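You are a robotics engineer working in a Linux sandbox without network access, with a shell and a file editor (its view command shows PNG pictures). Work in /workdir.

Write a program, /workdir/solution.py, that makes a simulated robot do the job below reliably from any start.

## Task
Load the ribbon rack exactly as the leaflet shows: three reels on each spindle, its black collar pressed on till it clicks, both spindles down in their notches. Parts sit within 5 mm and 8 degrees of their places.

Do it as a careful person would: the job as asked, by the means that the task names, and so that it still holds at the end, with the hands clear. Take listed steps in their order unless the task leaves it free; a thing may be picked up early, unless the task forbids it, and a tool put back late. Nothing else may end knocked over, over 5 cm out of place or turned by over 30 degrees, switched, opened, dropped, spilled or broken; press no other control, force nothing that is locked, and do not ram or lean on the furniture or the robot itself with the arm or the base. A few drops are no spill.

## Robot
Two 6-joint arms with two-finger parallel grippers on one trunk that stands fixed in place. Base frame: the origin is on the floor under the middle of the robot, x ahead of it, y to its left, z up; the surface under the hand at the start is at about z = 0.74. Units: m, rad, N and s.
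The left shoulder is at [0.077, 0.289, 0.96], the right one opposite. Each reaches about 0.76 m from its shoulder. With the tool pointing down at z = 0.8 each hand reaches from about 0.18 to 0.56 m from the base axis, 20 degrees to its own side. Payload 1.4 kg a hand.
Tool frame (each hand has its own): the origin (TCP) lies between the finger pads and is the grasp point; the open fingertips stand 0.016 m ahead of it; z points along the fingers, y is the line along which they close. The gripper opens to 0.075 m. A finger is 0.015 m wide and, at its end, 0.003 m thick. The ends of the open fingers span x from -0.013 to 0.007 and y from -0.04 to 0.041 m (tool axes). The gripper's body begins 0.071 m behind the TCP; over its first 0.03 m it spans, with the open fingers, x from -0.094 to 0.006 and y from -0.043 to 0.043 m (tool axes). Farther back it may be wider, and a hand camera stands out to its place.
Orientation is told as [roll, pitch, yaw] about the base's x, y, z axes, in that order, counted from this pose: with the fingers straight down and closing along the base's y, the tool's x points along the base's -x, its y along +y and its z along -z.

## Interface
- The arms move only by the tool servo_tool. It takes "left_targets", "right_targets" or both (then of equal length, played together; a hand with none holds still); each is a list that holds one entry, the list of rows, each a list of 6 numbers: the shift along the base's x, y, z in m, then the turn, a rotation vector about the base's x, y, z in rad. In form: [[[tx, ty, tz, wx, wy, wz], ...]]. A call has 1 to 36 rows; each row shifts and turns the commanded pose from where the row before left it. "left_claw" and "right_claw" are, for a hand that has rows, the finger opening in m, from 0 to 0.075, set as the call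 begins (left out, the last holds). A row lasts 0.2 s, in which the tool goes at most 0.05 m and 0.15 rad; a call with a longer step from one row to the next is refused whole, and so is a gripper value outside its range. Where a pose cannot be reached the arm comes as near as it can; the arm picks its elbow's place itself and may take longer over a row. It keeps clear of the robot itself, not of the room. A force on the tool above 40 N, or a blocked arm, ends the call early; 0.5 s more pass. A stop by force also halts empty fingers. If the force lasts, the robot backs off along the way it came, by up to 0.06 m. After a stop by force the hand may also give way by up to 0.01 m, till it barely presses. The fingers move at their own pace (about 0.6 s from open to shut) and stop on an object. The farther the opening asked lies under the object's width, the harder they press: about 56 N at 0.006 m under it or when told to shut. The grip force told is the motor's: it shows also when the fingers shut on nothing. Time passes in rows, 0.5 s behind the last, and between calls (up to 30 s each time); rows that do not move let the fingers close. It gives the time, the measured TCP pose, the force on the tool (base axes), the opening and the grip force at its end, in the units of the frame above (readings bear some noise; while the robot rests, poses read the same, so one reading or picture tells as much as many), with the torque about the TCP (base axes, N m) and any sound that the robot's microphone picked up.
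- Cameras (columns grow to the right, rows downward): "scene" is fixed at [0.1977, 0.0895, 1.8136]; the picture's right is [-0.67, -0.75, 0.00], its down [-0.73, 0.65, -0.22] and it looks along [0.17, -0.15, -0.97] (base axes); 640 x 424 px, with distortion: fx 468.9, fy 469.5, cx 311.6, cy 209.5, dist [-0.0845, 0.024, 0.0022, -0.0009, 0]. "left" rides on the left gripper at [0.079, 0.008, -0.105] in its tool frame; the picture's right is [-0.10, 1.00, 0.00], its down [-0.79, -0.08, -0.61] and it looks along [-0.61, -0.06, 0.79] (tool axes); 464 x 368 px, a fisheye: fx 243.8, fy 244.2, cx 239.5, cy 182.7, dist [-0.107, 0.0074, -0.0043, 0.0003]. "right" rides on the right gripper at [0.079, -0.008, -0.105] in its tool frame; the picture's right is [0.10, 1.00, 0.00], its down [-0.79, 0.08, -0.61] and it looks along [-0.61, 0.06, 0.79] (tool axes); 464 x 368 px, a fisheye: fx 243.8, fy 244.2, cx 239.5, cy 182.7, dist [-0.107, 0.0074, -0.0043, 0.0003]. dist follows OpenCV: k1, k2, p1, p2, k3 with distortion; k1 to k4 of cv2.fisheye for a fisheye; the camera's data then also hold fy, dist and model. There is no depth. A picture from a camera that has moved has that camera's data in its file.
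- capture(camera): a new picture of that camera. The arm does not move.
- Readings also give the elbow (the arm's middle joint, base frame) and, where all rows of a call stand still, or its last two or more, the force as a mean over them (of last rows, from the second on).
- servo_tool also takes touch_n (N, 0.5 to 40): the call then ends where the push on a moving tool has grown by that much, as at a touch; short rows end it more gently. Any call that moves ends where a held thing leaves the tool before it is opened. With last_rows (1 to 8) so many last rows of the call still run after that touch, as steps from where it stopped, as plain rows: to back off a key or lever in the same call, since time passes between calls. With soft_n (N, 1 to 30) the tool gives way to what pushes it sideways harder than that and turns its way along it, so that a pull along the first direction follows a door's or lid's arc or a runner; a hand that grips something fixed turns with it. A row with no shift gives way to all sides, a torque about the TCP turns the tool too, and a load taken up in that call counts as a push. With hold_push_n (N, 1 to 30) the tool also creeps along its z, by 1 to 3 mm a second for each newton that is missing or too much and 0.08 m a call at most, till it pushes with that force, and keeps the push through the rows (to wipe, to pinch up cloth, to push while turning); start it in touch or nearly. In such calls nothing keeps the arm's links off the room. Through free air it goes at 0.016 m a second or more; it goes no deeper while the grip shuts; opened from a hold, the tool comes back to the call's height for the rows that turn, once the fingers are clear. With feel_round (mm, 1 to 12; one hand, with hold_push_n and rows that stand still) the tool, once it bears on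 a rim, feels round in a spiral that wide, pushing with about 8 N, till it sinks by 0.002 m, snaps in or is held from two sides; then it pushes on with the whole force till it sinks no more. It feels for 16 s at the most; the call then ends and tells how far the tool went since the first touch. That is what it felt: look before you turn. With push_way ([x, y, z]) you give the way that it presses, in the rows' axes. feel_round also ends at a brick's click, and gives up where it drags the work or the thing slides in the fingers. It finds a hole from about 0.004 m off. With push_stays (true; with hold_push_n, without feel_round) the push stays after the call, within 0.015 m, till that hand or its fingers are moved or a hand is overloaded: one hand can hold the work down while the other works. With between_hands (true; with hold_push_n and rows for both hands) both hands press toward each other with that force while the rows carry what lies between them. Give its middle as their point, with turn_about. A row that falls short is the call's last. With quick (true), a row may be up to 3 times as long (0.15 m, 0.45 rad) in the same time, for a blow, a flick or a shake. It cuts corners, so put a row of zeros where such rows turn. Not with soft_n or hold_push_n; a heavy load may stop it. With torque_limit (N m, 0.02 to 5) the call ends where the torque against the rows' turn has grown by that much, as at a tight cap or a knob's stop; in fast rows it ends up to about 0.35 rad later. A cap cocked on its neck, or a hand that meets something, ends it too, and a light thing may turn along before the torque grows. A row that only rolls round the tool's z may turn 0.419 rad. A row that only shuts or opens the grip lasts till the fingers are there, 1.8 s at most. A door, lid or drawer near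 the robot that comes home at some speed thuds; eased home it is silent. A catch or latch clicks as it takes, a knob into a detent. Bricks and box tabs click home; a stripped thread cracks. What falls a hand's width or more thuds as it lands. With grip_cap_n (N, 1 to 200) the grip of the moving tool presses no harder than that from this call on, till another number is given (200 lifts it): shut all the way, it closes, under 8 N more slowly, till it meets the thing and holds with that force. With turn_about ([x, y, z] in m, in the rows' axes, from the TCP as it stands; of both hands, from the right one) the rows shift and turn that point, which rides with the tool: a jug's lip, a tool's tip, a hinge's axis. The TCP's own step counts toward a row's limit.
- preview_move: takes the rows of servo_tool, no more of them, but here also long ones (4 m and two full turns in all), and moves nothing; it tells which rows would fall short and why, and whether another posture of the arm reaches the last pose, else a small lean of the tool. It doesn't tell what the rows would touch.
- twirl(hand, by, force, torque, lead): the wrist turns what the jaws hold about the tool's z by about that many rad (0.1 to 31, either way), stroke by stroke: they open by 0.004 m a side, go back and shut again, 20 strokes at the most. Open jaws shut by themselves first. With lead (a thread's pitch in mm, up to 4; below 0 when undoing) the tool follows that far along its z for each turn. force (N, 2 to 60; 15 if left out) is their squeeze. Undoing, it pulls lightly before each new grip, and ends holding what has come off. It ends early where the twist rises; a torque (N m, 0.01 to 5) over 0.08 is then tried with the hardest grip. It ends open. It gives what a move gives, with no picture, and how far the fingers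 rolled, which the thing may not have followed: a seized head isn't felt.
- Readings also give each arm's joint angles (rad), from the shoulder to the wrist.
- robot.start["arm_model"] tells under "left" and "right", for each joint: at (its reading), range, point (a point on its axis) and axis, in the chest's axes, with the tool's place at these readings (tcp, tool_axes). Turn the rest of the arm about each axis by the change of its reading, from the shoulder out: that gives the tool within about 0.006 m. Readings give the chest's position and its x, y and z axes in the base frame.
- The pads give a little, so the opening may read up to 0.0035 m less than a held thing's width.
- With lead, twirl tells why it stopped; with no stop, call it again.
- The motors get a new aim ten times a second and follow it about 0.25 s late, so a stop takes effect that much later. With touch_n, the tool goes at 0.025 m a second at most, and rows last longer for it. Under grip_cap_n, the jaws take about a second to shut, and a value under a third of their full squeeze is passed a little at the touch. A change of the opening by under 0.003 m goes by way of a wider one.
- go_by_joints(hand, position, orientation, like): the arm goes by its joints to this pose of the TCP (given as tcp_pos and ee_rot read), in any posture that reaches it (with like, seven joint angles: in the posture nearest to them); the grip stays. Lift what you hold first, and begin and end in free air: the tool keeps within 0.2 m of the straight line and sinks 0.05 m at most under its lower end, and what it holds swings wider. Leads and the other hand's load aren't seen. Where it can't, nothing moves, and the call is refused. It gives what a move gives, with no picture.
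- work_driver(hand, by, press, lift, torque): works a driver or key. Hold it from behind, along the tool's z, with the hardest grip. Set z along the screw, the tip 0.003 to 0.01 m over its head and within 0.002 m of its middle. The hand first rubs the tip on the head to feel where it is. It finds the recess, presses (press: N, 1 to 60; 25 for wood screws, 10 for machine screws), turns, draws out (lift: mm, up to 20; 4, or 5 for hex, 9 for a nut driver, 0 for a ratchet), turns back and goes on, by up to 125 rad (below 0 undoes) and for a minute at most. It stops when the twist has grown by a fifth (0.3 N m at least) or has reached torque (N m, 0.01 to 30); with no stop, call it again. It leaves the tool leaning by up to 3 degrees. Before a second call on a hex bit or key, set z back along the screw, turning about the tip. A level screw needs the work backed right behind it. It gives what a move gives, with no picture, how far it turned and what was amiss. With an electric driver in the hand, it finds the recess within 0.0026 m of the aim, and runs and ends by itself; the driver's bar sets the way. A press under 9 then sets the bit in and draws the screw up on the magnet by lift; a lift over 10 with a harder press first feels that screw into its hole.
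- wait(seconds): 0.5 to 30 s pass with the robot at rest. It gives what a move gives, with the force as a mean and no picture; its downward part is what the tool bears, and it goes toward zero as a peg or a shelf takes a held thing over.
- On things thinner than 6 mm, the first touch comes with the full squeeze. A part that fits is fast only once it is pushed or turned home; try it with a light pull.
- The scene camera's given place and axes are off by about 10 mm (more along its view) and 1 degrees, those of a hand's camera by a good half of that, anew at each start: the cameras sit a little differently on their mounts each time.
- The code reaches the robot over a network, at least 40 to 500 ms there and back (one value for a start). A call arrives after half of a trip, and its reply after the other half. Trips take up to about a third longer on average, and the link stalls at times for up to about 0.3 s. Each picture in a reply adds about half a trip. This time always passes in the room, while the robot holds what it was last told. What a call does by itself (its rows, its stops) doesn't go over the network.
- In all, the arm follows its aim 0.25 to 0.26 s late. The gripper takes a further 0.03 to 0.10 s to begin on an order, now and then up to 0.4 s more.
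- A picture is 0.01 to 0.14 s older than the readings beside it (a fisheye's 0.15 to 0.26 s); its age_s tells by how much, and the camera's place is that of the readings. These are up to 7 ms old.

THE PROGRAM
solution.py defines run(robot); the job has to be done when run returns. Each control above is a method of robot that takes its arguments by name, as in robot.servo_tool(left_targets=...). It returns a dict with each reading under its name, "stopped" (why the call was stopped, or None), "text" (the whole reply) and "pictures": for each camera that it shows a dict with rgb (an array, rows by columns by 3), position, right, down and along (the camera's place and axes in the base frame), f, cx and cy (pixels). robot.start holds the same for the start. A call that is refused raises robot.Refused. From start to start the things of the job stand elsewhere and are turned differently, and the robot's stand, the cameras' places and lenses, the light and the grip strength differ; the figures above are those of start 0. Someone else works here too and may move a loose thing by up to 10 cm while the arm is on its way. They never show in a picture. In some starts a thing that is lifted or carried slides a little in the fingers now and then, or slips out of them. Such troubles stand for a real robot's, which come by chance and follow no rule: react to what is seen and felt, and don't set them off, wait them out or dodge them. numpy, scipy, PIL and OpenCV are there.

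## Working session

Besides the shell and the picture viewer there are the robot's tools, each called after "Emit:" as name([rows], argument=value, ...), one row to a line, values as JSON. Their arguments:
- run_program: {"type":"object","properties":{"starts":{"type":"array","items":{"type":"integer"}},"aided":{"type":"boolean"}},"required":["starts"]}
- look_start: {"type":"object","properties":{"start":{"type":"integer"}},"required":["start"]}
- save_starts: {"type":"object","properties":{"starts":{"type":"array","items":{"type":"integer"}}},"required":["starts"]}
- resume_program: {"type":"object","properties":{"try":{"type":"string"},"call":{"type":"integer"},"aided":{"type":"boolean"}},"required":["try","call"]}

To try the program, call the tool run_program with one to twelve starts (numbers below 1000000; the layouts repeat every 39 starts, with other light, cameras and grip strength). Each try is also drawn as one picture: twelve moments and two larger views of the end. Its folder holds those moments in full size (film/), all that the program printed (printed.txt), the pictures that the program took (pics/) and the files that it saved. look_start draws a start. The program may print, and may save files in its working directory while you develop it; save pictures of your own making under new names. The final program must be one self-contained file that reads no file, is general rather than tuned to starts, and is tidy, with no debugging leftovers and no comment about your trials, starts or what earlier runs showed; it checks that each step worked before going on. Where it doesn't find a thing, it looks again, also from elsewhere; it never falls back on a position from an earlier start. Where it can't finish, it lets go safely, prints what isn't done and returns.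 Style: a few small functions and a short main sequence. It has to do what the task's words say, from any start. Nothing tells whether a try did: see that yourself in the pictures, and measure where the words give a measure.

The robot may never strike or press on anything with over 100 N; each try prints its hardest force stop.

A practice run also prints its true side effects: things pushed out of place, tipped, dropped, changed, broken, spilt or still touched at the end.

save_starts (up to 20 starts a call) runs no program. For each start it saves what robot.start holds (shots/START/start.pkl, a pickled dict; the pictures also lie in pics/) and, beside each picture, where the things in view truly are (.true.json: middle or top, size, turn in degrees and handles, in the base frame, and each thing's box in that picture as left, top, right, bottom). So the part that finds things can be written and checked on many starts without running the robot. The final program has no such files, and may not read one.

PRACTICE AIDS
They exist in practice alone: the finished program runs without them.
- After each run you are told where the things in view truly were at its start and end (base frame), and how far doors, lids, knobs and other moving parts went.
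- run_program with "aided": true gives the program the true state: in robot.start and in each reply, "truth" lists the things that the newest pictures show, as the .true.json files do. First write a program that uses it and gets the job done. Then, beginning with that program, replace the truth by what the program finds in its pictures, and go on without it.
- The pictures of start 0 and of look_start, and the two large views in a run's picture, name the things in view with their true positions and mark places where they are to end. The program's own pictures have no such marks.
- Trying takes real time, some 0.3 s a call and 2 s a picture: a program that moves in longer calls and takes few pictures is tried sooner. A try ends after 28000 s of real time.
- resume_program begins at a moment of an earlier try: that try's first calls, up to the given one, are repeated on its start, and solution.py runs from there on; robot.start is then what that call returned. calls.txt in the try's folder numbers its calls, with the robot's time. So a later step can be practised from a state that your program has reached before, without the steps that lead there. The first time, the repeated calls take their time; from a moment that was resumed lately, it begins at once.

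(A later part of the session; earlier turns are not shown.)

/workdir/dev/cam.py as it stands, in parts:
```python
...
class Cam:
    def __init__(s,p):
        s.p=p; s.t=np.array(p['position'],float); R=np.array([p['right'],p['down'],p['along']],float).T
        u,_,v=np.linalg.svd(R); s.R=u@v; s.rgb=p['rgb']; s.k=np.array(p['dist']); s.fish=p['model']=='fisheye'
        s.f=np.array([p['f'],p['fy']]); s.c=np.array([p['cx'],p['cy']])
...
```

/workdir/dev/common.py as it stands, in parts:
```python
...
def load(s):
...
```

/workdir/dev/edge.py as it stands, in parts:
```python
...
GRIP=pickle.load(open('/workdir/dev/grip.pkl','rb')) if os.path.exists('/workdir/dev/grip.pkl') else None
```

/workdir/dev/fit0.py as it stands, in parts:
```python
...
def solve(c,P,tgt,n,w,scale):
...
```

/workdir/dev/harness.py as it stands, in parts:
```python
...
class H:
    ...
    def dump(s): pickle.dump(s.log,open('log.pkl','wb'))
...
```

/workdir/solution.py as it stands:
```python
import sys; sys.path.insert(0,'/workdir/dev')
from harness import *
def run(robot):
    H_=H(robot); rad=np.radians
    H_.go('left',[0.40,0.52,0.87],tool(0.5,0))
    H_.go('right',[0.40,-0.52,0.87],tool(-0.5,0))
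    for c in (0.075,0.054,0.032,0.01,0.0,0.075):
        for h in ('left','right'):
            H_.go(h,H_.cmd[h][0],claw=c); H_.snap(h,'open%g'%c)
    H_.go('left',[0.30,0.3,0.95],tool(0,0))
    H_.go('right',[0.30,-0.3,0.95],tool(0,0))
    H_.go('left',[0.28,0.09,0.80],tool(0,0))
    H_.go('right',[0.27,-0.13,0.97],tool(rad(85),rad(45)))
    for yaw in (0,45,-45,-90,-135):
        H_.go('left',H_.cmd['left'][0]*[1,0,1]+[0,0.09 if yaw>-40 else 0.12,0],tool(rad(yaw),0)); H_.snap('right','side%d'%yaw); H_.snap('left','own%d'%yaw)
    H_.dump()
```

View /workdir/view/a.png

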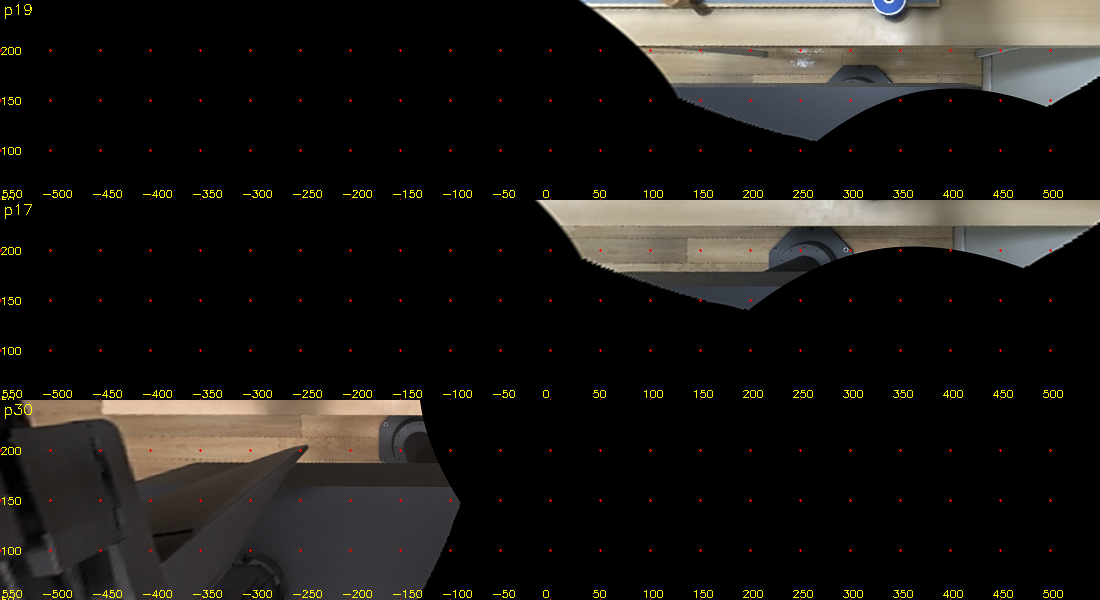

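```bash
cd /workdir
mkdir -p src; cat > src/01_geometry.py <<'E'
"""Load the ribbon rack: fill each spindle in a socket of the board, then lay it in its notches.

All places are in the board's frame: origin in the middle of the mat, x away from the
robot, y to the left, z up. Every hand picture is matched to the board, which tells
where that hand truly is; parts are then measured by fitting their outlines.
"""
import cv2
import numpy as np
from scipy.spatial import ConvexHull

X, Y, Z = np.eye(3)
DEG = np.pi / 180


class Setback(Exception):
    """A step did not work; the scene has to be looked at afresh."""


# ---------------------------------------------------------------- poses and solids

def pose(place=(0, 0, 0), turn=(0, 0, 0)):
    """4x4 pose from a place and a rotation vector."""
    matrix = np.eye(4)
    matrix[:3, :3] = cv2.Rodrigues(np.array(turn, float))[0]
    matrix[:3, 3] = place
    return matrix


def inverse(frame):
    return np.linalg.inv(frame)


def apply(frame, points):
    return np.asarray(points) @ frame[:3, :3].T + frame[:3, 3]


def moved(frame, step):
    """The frame shifted by step[:3] and turned about its own origin by step[3:]."""
    result = pose(turn=np.r_[step, 0, 0, 0][3:6]) @ frame
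    result[:3, 3] = frame[:3, 3] + step[:3]
    return result


def step_between(start, goal):
    """The step that moves start onto goal."""
    turn = Rotation.from_matrix(goal[:3, :3] @ start[:3, :3].T).as_rotvec()
    return np.r_[goal[:3, 3] - start[:3, 3], turn]


def norm(vectors):
    return np.linalg.norm(vectors, axis=-1)


def unit(vectors):
    return vectors / (norm(vectors)[..., None] + 1e-12)


def angle(a, b):
    return np.arccos(np.clip(unit(a) @ unit(b), -1, 1))


def pointed(frame, axis):
    """The frame turned the shortest way till its z lies along the axis."""
    about = unit(np.cross(frame[:3, 2], axis) + 1e-9 * frame[:3, 0])
    return moved(frame, np.r_[0, 0, 0, about * angle(frame[:3, 2], axis)])


def mesh(*axes):
    return np.stack(np.meshgrid(*axes, indexing='ij'), -1).reshape(-1, len(axes))


def ring(count):
    turn = np.arange(count) * 2 * np.pi / count
    return np.c_[np.cos(turn), np.sin(turn), np.zeros(count)]


def hull(points):
    """A convex solid, as the planes (normal, offset) that bound it."""
    return np.unique(ConvexHull(points).equations.round(6), axis=0)


def cylinder(low, high, radius):
    return hull(np.vstack([ring(16) * radius + low * Z, ring(16) * radius + high * Z]))


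def placed(frame, solids):
    back = inverse(frame)
    return [solid @ back for solid in solids]


def stacked(solids):
    return np.vstack(solids), np.cumsum([0] + [len(solid) for solid in solids[:-1]])


def distances(points, solids):
    """How far each point lies outside the nearest solid; negative inside."""
    planes, firsts = stacked(solids)
    heights = planes[:, :3] @ points.T + planes[:, 3:]
    return np.maximum.reduceat(heights, firsts).min(0)


def hidden(points, eye, solids):
    """Which points have a solid between them and the eye."""
    if not solids or not len(points):
        return np.zeros(len(points), bool)
    planes, firsts = stacked(solids)
    height = (planes[:, :3] @ eye + planes[:, 3] + 0.0003)[:, None]
    rate = planes[:, :3] @ (points - eye).T + 1e-12
    crossing = -height / rate
    enter = np.maximum.reduceat(np.where(rate < 0, crossing, 0), firsts)
    leave = np.minimum.reduceat(np.where(rate > 0, crossing, 1), firsts)
    return (enter < leave).any(0)


E
sed -i 's/^from scipy.spatial import ConvexHull/from scipy.spatial import ConvexHull\nfrom scipy.spatial.transform import Rotation/' src/01_geometry.py
cat > src/02_view.py <<'E'
# ---------------------------------------------------------------- pictures and edges

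# What grows toward the marked side of an edge, as weights of red, green and blue.
BRIGHTER, BLUER, ANY_CHANGE = np.ones(3) / 3, np.array([-1., 0, 1]), np.zeros(3)
BRIGHT_LINE = np.full(3, np.inf)


class View:
    """A picture and the camera that took it."""

    def __init__(self, picture):
        self.rgb = cv2.GaussianBlur(picture['rgb'].astype(np.float32), (0, 0), 0.6)
        self.focal = np.array([picture['f'], picture['fy']])
        self.centre = np.array([picture['cx'], picture['cy']])
        self.dist, self.fisheye = picture['dist'], picture['model'] == 'fisheye'
        axes = np.array([picture['right'], picture['down'], picture['along']]).T
        self.pose = pose(picture['position'], Rotation.from_matrix(axes).as_rotvec())
        self.usable = np.zeros(self.rgb.shape[:2], np.float32)
        self.usable[2:-2, 2:-2] = 1
        if self.fisheye:
            rows, columns = np.indices(self.usable.shape)
            self.usable[np.hypot(columns - self.centre[0], rows - self.centre[1]) > 228] = 0

    @property
    def eye(self):
        return self.pose[:3, 3]

    def project(self, points):
        local, k = (points - self.eye) @ self.pose[:3, :3], self.dist
        if self.fisheye:
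            off_axis = norm(local[..., :2]) + 1e-12
            theta = np.minimum(np.arctan2(off_axis, local[..., 2]), 1.4)
            radius = theta * np.polyval([k[3], k[2], k[1], k[0], 1], theta ** 2)
            return local[..., :2] * (radius / off_axis)[..., None] * self.focal + self.centre
        flat = np.clip(local[..., :2] / np.maximum(local[..., 2:], 1e-3), -1.2, 1.2)
        r2 = (flat ** 2).sum(-1, keepdims=True)
        gain = 1 + r2 * (k[0] + r2 * k[1]) + 2 * (flat @ [k[3], k[2]])[..., None]
        return (flat * gain + r2 * [k[3], k[2]]) * self.focal + self.centre

    def sees(self, points, solids=()):
        seen = sample(self.usable, self.project(points)) > 0.99
        seen[seen] = ~hidden(points[seen], self.eye, solids)
        return seen


def sample(image, pixels):
    """The image's values at these pixels; zero outside it."""
    flat = pixels.reshape(-1, 2).astype(np.float32)
    padded = np.pad(flat, ((0, 1024 - len(flat) % 1024), (0, 0))).reshape(-1, 1024, 2)
    values = cv2.remap(image, padded, None, cv2.INTER_LINEAR).reshape(-1, *image.shape[2:])
    return values[:len(flat)].reshape(pixels.shape[:-1] + image.shape[2:])


def edge_marks(points, along, side, cue):
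    """Marks along an edge: place, direction, a side of it and what to expect there."""
    return np.stack(np.broadcast_arrays(points, along, side, cue), 1).astype(float)


def line_marks(start, end, side, cue, spacing=0.004):
    start, end = np.array(start, float), np.array(end, float)
    count = max(1, int(norm(end - start) / spacing))
    points = start + np.outer((np.arange(count) + 0.5) / count, end - start)
    return edge_marks(points, unit(end - start), side, cue)


def circle_marks(height, radius, cue):
    """Marks round the z axis; the cue tells what grows outward."""
    out = ring(int(np.clip(radius * 2500, 16, 56)))
    return edge_marks(out * radius + height * Z, np.cross(Z, out), out, cue)


def placed_marks(frame, marks):
    result = marks.copy()
    result[:, :3] = marks[:, :3] @ frame[:3, :3].T
    result[:, 0] += frame[:3, 3]
    return result


def find_edges(view, marks, reach):
    """Search across each mark. Gives the pixel found, the way across and its contrast."""
    pixel = view.project(marks[:, 0])
    along = unit(view.project(marks[:, 0] + 1e-4 * marks[:, 1]) - pixel)
    across = along[:, ::-1] * [-1, 1]
    side = view.project(marks[:, 0] + 1e-4 * marks[:, 2]) - pixel
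    across *= np.where((side * across).sum(1, keepdims=True) < 0, -1, 1)
    offsets = np.arange(-reach - 2.5, reach + 2.6, 0.5)
    scan = pixel[:, None] + across[:, None] * offsets[:, None]
    thin = np.isinf(marks[:, 3, :1])
    smear = (along * np.where(thin, 1.5, 0.5))[:, None]
    colour = sum(sample(view.rgb, scan + smear * k) for k in range(-2, 3)) + 40
    colour /= colour.mean(1, keepdims=True)
    change = colour[:, 6:-2] - colour[:, 2:-6]
    cue = np.where(thin, 0, marks[:, 3])[:, None]
    contrast = np.where(cue.any(2), (change * cue).sum(2), norm(change) / 1.7)
    grey = colour.mean(2)
    crest = grey[:, 4:-4] - 0.75 * np.maximum(grey[:, :-8], grey[:, 8:]) \
        - 0.25 * np.minimum(grey[:, :-8], grey[:, 8:])
    contrast = np.where(thin, 6 * crest, contrast)
    usable = sample(view.usable, scan) > 0.99
    usable = usable[:, :-8] & usable[:, 8:]
    before, here, after = contrast[:, :-2], contrast[:, 1:-1], contrast[:, 2:]
    peak = (here >= before) & (here > after) & usable[:, :-2] & usable[:, 2:]
    offsets = offsets[5:-5]
    best = np.arange(len(marks)), (peak * here * np.exp(-0.5 * (offsets / reach) ** 2)).argmax(1)
    fine = 0.25 * (before - after)[best] / np.minimum((before - 2 * here + after)[best], -1e-9)
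    found = pixel + across * (offsets[best[1]] + np.clip(fine, -0.5, 0.5))[:, None]
    return found, across, (peak * here)[best]


def fit(views, marks_in, start, about, spread, reaches):
    """Move a model from its start pose till its marks lie on the pictures' edges.

    marks_in(view, pose) gives the marks in sight. The spread is how far the model may be
    off, along and round the axes of the frame `about`. Gives the pose, how many marks
    found their edge and how many there were.
    """
    step, current, hits, total = np.zeros(6), start, 0, 0
    firmness = np.diag(1 / np.array(spread) ** 2)
    for reach in reaches:
        matches, total, back = [], 0, inverse(current)
        for view in views:
            marks = marks_in(view, current)
            total += len(marks)
            if len(marks):
                found, across, contrast = find_edges(view, marks, reach)
                trust = np.clip((contrast - 0.04) / 0.06, 0, 1)
                matches.append((view, apply(back, marks[:, 0]), found, across, trust))
        for _ in range(4):
            normal, pull, hits = firmness.copy(), -firmness @ step, 0
            pivot = about @ pose(step[:3])
            for view, points, found, across, trust in matches:
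                points = apply(current, points)
                pixel = view.project(points)
                miss = ((found - pixel) * across).sum(1)
                slope = np.stack([((view.project(points + 1e-5 * axis) - pixel) * across).sum(1)
                                  for axis in about[:3, :3].T], 1) * 1e5
                slope = np.c_[slope, np.cross(apply(inverse(pivot), points), slope)]
                weight = trust / (1 + (miss / max(reach / 2, 0.8)) ** 2) ** 2 / max(reach / 3, 0.7) ** 2
                normal += slope.T @ (slope * weight[:, None])
                pull += slope.T @ (miss * weight)
                hits += ((abs(miss) < 0.8) & (trust > 0.3)).sum()
            step = step + np.linalg.solve(normal, pull)
            current = about @ pose(step[:3], step[3:]) @ inverse(about) @ start
    return current, hits, total


E
cat > src/03_board.py <<'E'
# ---------------------------------------------------------------- the board and the rack

MAT = np.array([0.1437, 0.3337])                 # half sizes
TABLE, MAT_OVER_FLOOR = -0.009, 0.749
SOCKETS, SOCKET_TOP = (np.array([0, -0.135, 0]), np.array([0, 0.135, 0])), 0.019
NOTCHES = (np.array([-0.02, 0, 0.0555]), np.array([0.06, 0, 0.0815]))   # the spindles' axes
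RACK_FOOT = (-0.062, 0.102), (-0.062, 0.062), (0, 0.014)
POST_FACES = 0.0485, 0.0575


def post_outline(notch):
    """One half of a post, as (x from the notch, z) from its foot to the notch's floor."""
    top = notch[2] + 0.013
    return [(0.0255, RACK_FOOT[2][1]), (0.0165, top), (0.0075, top),
            (0.0047, top - 0.004), (0.0047, notch[2] - 0.004), (0, notch[2] - 0.004)]


def post_corners():
    """For each half post, its outline on the inner and on the outer face."""
    return [np.array([[(notch[0] + half * x, side * y, z) for x, z in post_outline(notch)]
                      for y in POST_FACES])
            for notch in NOTCHES for half in (-1, 1) for side in (-1, 1)]


def rack_solids():
    solids = [hull(mesh(*RACK_FOOT))]
    for corners in post_corners():
        solids.append(hull(corners[:, :5].reshape(-1, 3)))
        foot = corners[:, 5] * [1, 1, 0] + RACK_FOOT[2][1] * Z
        solids.append(hull(np.vstack([corners[:, [0, 4, 5]].reshape(-1, 3), foot])))
    return solids + [placed(pose(socket), [cylinder(0, SOCKET_TOP, 0.02)])[0] for socket in SOCKETS]


def mat_marks():
    corners = np.c_[MAT * [[1, 1], [1, -1], [-1, -1], [-1, 1]], np.zeros(4)]
    return np.vstack([line_marks(a, b, -(a + b), BLUER, 0.006)
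                      for a, b in zip(corners, np.roll(corners, 1, 0))])


def grid_marks():
    lines = [((x, -0.33, 0), (x, 0.33, 0), X) for x in np.arange(0.1314, -0.14, -0.0254)]
    lines += [((-0.14, y, 0), (0.14, y, 0), Y) for y in np.arange(0.3213, -0.33, -0.0254)]
    return np.vstack([line_marks(*line, BRIGHT_LINE, 0.008) for line in lines])


def rack_marks():
    marks = [placed_marks(pose(socket), circle_marks(SOCKET_TOP, 0.0045, BRIGHTER)) for socket in SOCKETS]
    for corners in post_corners():
        marks += [line_marks(a, b, Y, ANY_CHANGE) for face in corners for a, b in zip(face[:2], face[1:3])]
        marks += [line_marks(face[3], face[4], Y, ANY_CHANGE) for face in corners]
        marks += [line_marks(*corners[:, k], X, ANY_CHANGE) for k in (1, 2)]
    return np.vstack(marks)


def foot_marks(eye):
    """The outline of the rack's foot against the mat, as seen from the eye."""
    (x0, x1), (y0, y1), (low, high) = RACK_FOOT
    corners = np.array([(x0, y0, 0), (x1, y0, 0), (x1, y1, 0), (x0, y1, 0)])
    marks = []
    for a, b in zip(corners, np.roll(corners, -1, 0)):
        out = np.cross(b - a, Z)
        height = Z * (low if (eye - a) @ out > 0 else high)
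        marks.append(line_marks(a + height, b + height, out, BLUER, 0.005))
    return np.vstack(marks)


RACK, MAT_MARKS, GRID_MARKS, RACK_MARKS = rack_solids(), mat_marks(), grid_marks(), rack_marks()


def blueness(view):
    logs = np.log(cv2.GaussianBlur(view.rgb, (0, 0), 1.5) + 10)
    return logs[..., 2] - logs[..., 0]


def mat_likeness(view, blue, boards):
    """For each guess of the board's pose, how much bluer its mat looks than what borders it."""
    inner, outer = (MAT_MARKS[::6, 0] + unit(MAT_MARKS[::6, 2]) * reach for reach in (0.015, -0.015))
    inner = np.vstack([inner, mesh([-0.08, 0.02, 0.12], [-0.09, 0.09], [0])])
    outer = np.vstack([outer, mesh([-0.045, 0.02, 0.085], [-0.03, 0.03], [0.014])])
    pixels = [view.project(points @ boards[:, :3, :3].transpose(0, 2, 1) + boards[:, None, :3, 3])
              for points in (inner, outer)]
    both = (sample(view.usable, pixels[0]) > 0.99) & (sample(view.usable, pixels[1]) > 0.99)
    rise = np.clip(sample(blue, pixels[0]) - sample(blue, pixels[1]), -0.4, 0.4)
    return (rise * both).sum(1)


def find_board(views):
    """The board's rough pose in the robot's base frame."""
    blues = [blueness(view) for view in views]
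    best = np.array([0.45, 0, 0])
    for reach, count in ((np.array([0.24, 0.3, 1.1]), 23), (np.array([0.03, 0.03, 0.1]), 9)):
        guesses = best + mesh(*[np.linspace(-1, 1, count)] * 3) * reach
        boards = np.array([pose((x, y, MAT_OVER_FLOOR), Z * yaw) for x, y, yaw in guesses])
        score = sum(mat_likeness(view, blue, boards) for view, blue in zip(views, blues))
        best = guesses[score.argmax()]
    return boards[score.argmax()]


def localise(view, solids, rough):
    """Correct the view's pose by matching the board. Tells whether that worked."""
    def outline(view, board):
        marks = np.vstack([MAT_MARKS, foot_marks(apply(inverse(board), view.eye))])
        return in_sight(marks, board)

    def everything(view, board):
        near = GRID_MARKS[norm(GRID_MARKS[:, 0] - view.eye) < min(0.36, 3.5 * view.eye[2])]
        return np.vstack([outline(view, board), in_sight(np.vstack([near, RACK_MARKS]), board)])

    def in_sight(marks, board):
        marks = marks[~hidden(marks[:, 0], apply(inverse(board), view.eye), RACK + solids)]
        marks = placed_marks(board, marks)
        return marks[view.sees(marks[:, 0])]

    board, about = np.eye(4), pose(view.eye + 0.1 * view.pose[:3, 2])
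    if rough:
        turns = mesh(*[np.arange(-10, 11, 2) * DEG] * 3)
        boards = np.array([pose(view.eye, turn) @ pose(-view.eye) for turn in turns])
        board = boards[mat_likeness(view, blueness(view), boards).argmax()]
        board = fit([view], outline, board, about, [0.02] * 3 + [0.05] * 3, (20, 12, 8))[0]
    board = fit([view], outline, board, about, [0.002] * 3 + [0.01] * 3, (6, 3))[0]
    board, hits, total = fit([view], everything, board, about, [0.002] * 3 + [0.01] * 3, (4, 2, 2))
    view.quality = hits, total
    if hits < max(60, 0.35 * total):
        return False
    view.pose = inverse(board) @ view.pose
    return True


E
cat > dev/build.py <<'E'
import glob,sys
src=''.join(open(f).read() for f in sorted(glob.glob('/workdir/src/[0-9]*.py')))
open('/workdir/dev/lib.py','w').write(src)
if len(sys.argv)>1:
    extra='' if sys.argv[1]=='final' else '\n\n'+''.join(open('/workdir/dev/'+a).read() for a in sys.argv[1:])
    open('/workdir/solution.py','w').write(src.rstrip('\n')+'\n'+extra)
E
cd dev; python3 build.py; cat > rackfit.py <<'E'
import lib,pickle,time
from lib import *
from edge import GRIP
L=pickle.load(open('../runs/004_start0/log.pkl','rb')); Ps={i:(t,R) for i,t,R in pickle.load(open('poses004.pkl','rb'))}
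V=[]
for i,l in enumerate(L):
    v=View(l['pic']); v.pose=pose([-.44,.065,-.749])@v.pose
    if v.fisheye: v.usable[GRIP[l['cam']]]=0
    t=time.time(); ok=localise(v,[],True); 
    if i in Ps: print(i,ok,v.quality,((v.eye-Ps[i][0])*1e3).round(2),round(time.time()-t,2))
    else: print(i,ok,v.quality,v.eye)
    if v.fisheye: V.append(v)
pickle.dump([v.pose for v in V],open('poses004b.pkl','wb'))
from scipy.optimize import least_squares
def marks(g):
    lib.POST_FACES=g[0],g[1]; lib.RACK_FOOT=(g[2],g[3]),(-g[4],g[4]),(0,g[5])
    lib.post_outline=lambda n:[(g[6],0.014),(g[7],n[2]+g[8]),(g[9],n[2]+g[8]),(g[10],n[2]+g[8]-.004),(g[10],n[2]-.004),(0,n[2]-.004)]
    return rack_marks()
g=np.array([.0485,.0575,-.062,.102,.062,.014,.0255,.0165,.013,.0075,.0047])+1e-6
for it in range(4):
    J=[];r=[]
    M0=marks(g); S=rack_solids(); F0=[foot_marks(v.eye) for v in V]
    dM=[];dF=[]
    for k in range(len(g)):
        dM.append((marks(g+np.eye(len(g))[k]*1e-8)[:,0]-M0[:,0])*1e8); dF.append([(foot_marks(v.eye)[:,0]-f[:,0])*1e8 for v,f in zip(V,F0)])
    for j,v in enumerate(V):
        M=np.vstack([M0,F0[j]]); D=np.array([np.vstack([dM[k],dF[k][j]]) for k in range(len(g))]); s=v.sees(M[:,0],S); M=M[s]; D=D[:,s]
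        f,a,c=find_edges(v,M,2); p=v.project(M[:,0]); m=((f-p)*a).sum(1); w=(c>.1)/(1+(m/.6)**2)
        J.append(np.array([((v.project(M[:,0]+d*1e-6)-p)*a).sum(1)*1e6 for d in D]).T*w[:,None]); r.append(m*w)
    g=g+np.linalg.lstsq(np.vstack(J),np.concatenate(r),rcond=None)[0]; print((g*1e3).round(2))
E
python3 rackfit.py
```

```text
0 True (np.int64(589), 867) [-0.25  0.26 -0.51] 0.33
1 True (np.int64(698), 953) [-0.17  0.05 -0.22] 0.31
2 True (np.int64(738), 987) [-0.13  0.09 -0.09] 0.32
3 True (np.int64(810), 1026) [-0.74 -0.38  0.06] 0.52
4 True (np.int64(694), 856) [-0.41 -0.26  0.04] 0.55
5 True (np.int64(612), 796) [-0.16 -0.51  0.07] 0.43
6 True (np.int64(769), 1085) [-0.47 -0.2   0.09] 0.5
7 True (np.int64(731), 933) [ 0.34 -0.35 -0.18] 0.64
8 True (np.int64(762), 1013) [-0.03 -0.34 -0.07] 0.45
9 True (np.int64(879), 1177) [-0.1  -0.68  0.04] 0.46
10 True (np.int64(946), 1202) [-0.87 -0.7  -0.07] 0.43
11 True (np.int64(901), 1232) [ 0.07 -0.43 -0.32] 0.5
12 True (np.int64(654), 914) [ 0.46 -1.1  -0.48] 0.37
13 True (np.int64(707), 968) [-0.44 -0.57  0.03] 0.55
14 True (np.int64(827), 1102) [ 0.62 -0.07 -0.08] 0.32
15 True (np.int64(799), 1072) [-0.54  0.21  0.  ] 0.62
16 True (np.int64(590), 845) [-0.16  0.25 -0.95] 0.44
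17 True (np.int64(516), 720) [-0.    0.13 -0.34] 0.33
18 True (np.int64(569), 728) [ 1.47 -0.43  0.06] 0.34
19 True (np.int64(447), 630) [ 0.11 -0.1  -0.59] 0.39
20 True (np.int64(643), 882) [ 0.05 -0.04 -0.83] 0.54
21 True (np.int64(691), 1001) [ 0.26  0.42 -0.33] 0.36
22 True (np.int64(609), 747) [-0.03924158  0.08994229  0.23968555]
23 True (np.int64(918), 1159) [-0.34 -0.28 -0.07] 0.38
24 True (np.int64(733), 1016) [0.26 0.3  0.49] 0.43
25 True (np.int64(816), 1018) [-0.18  0.32 -0.06] 0.32
26 True (np.int64(917), 1272) [-0.11  0.08 -0.2 ] 0.31
27 True (np.int64(667), 884) [ 0.6   0.3  -0.38] 0.32
28 True (np.int64(394), 474) [ 0.15 -0.88 -0.52] 0.26
29 True (np.int64(595), 716) [ 0.04 -0.24 -0.13] 0.3
30 True (np.int64(358), 383) [ 0.44 -0.56  0.06] 0.27
31 True (np.int64(569), 741) [-0.25539551  0.15746281  1.07326741]
[ 48.25  57.4  -61.96 101.87  61.92  14.46  25.81  16.17  12.93   7.39
   4.72]
[ 48.14  57.35 -61.94 101.8   61.87  14.6   25.95  16.03  12.88   7.35
   4.73]
[ 48.09  57.33 -61.93 101.77  61.84  14.65  26.01  15.97  12.86   7.33
   4.74]
[ 48.07  57.33 -61.92 101.75  61.82  14.68  26.04  15.94  12.86   7.32
   4.75]
```

```bash
cd /workdir; ls; ls dev src runs
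```

```text
dev
pics
runs
shots
solution.py
src
start0
view
dev:
__pycache__
armerr.py
build.py
cam.py
common.py
edge.py
fing.py
fit0.py
fit1.py
grip.pkl
harness.py
ik.py
kin.py
lib.py
meas.py
mont.py
poses004.pkl
poses004b.pkl
rackfit.py

runs:
003_start0
004_start0
005_start9

src:
01_geometry.py
02_view.py
03_board.py
```

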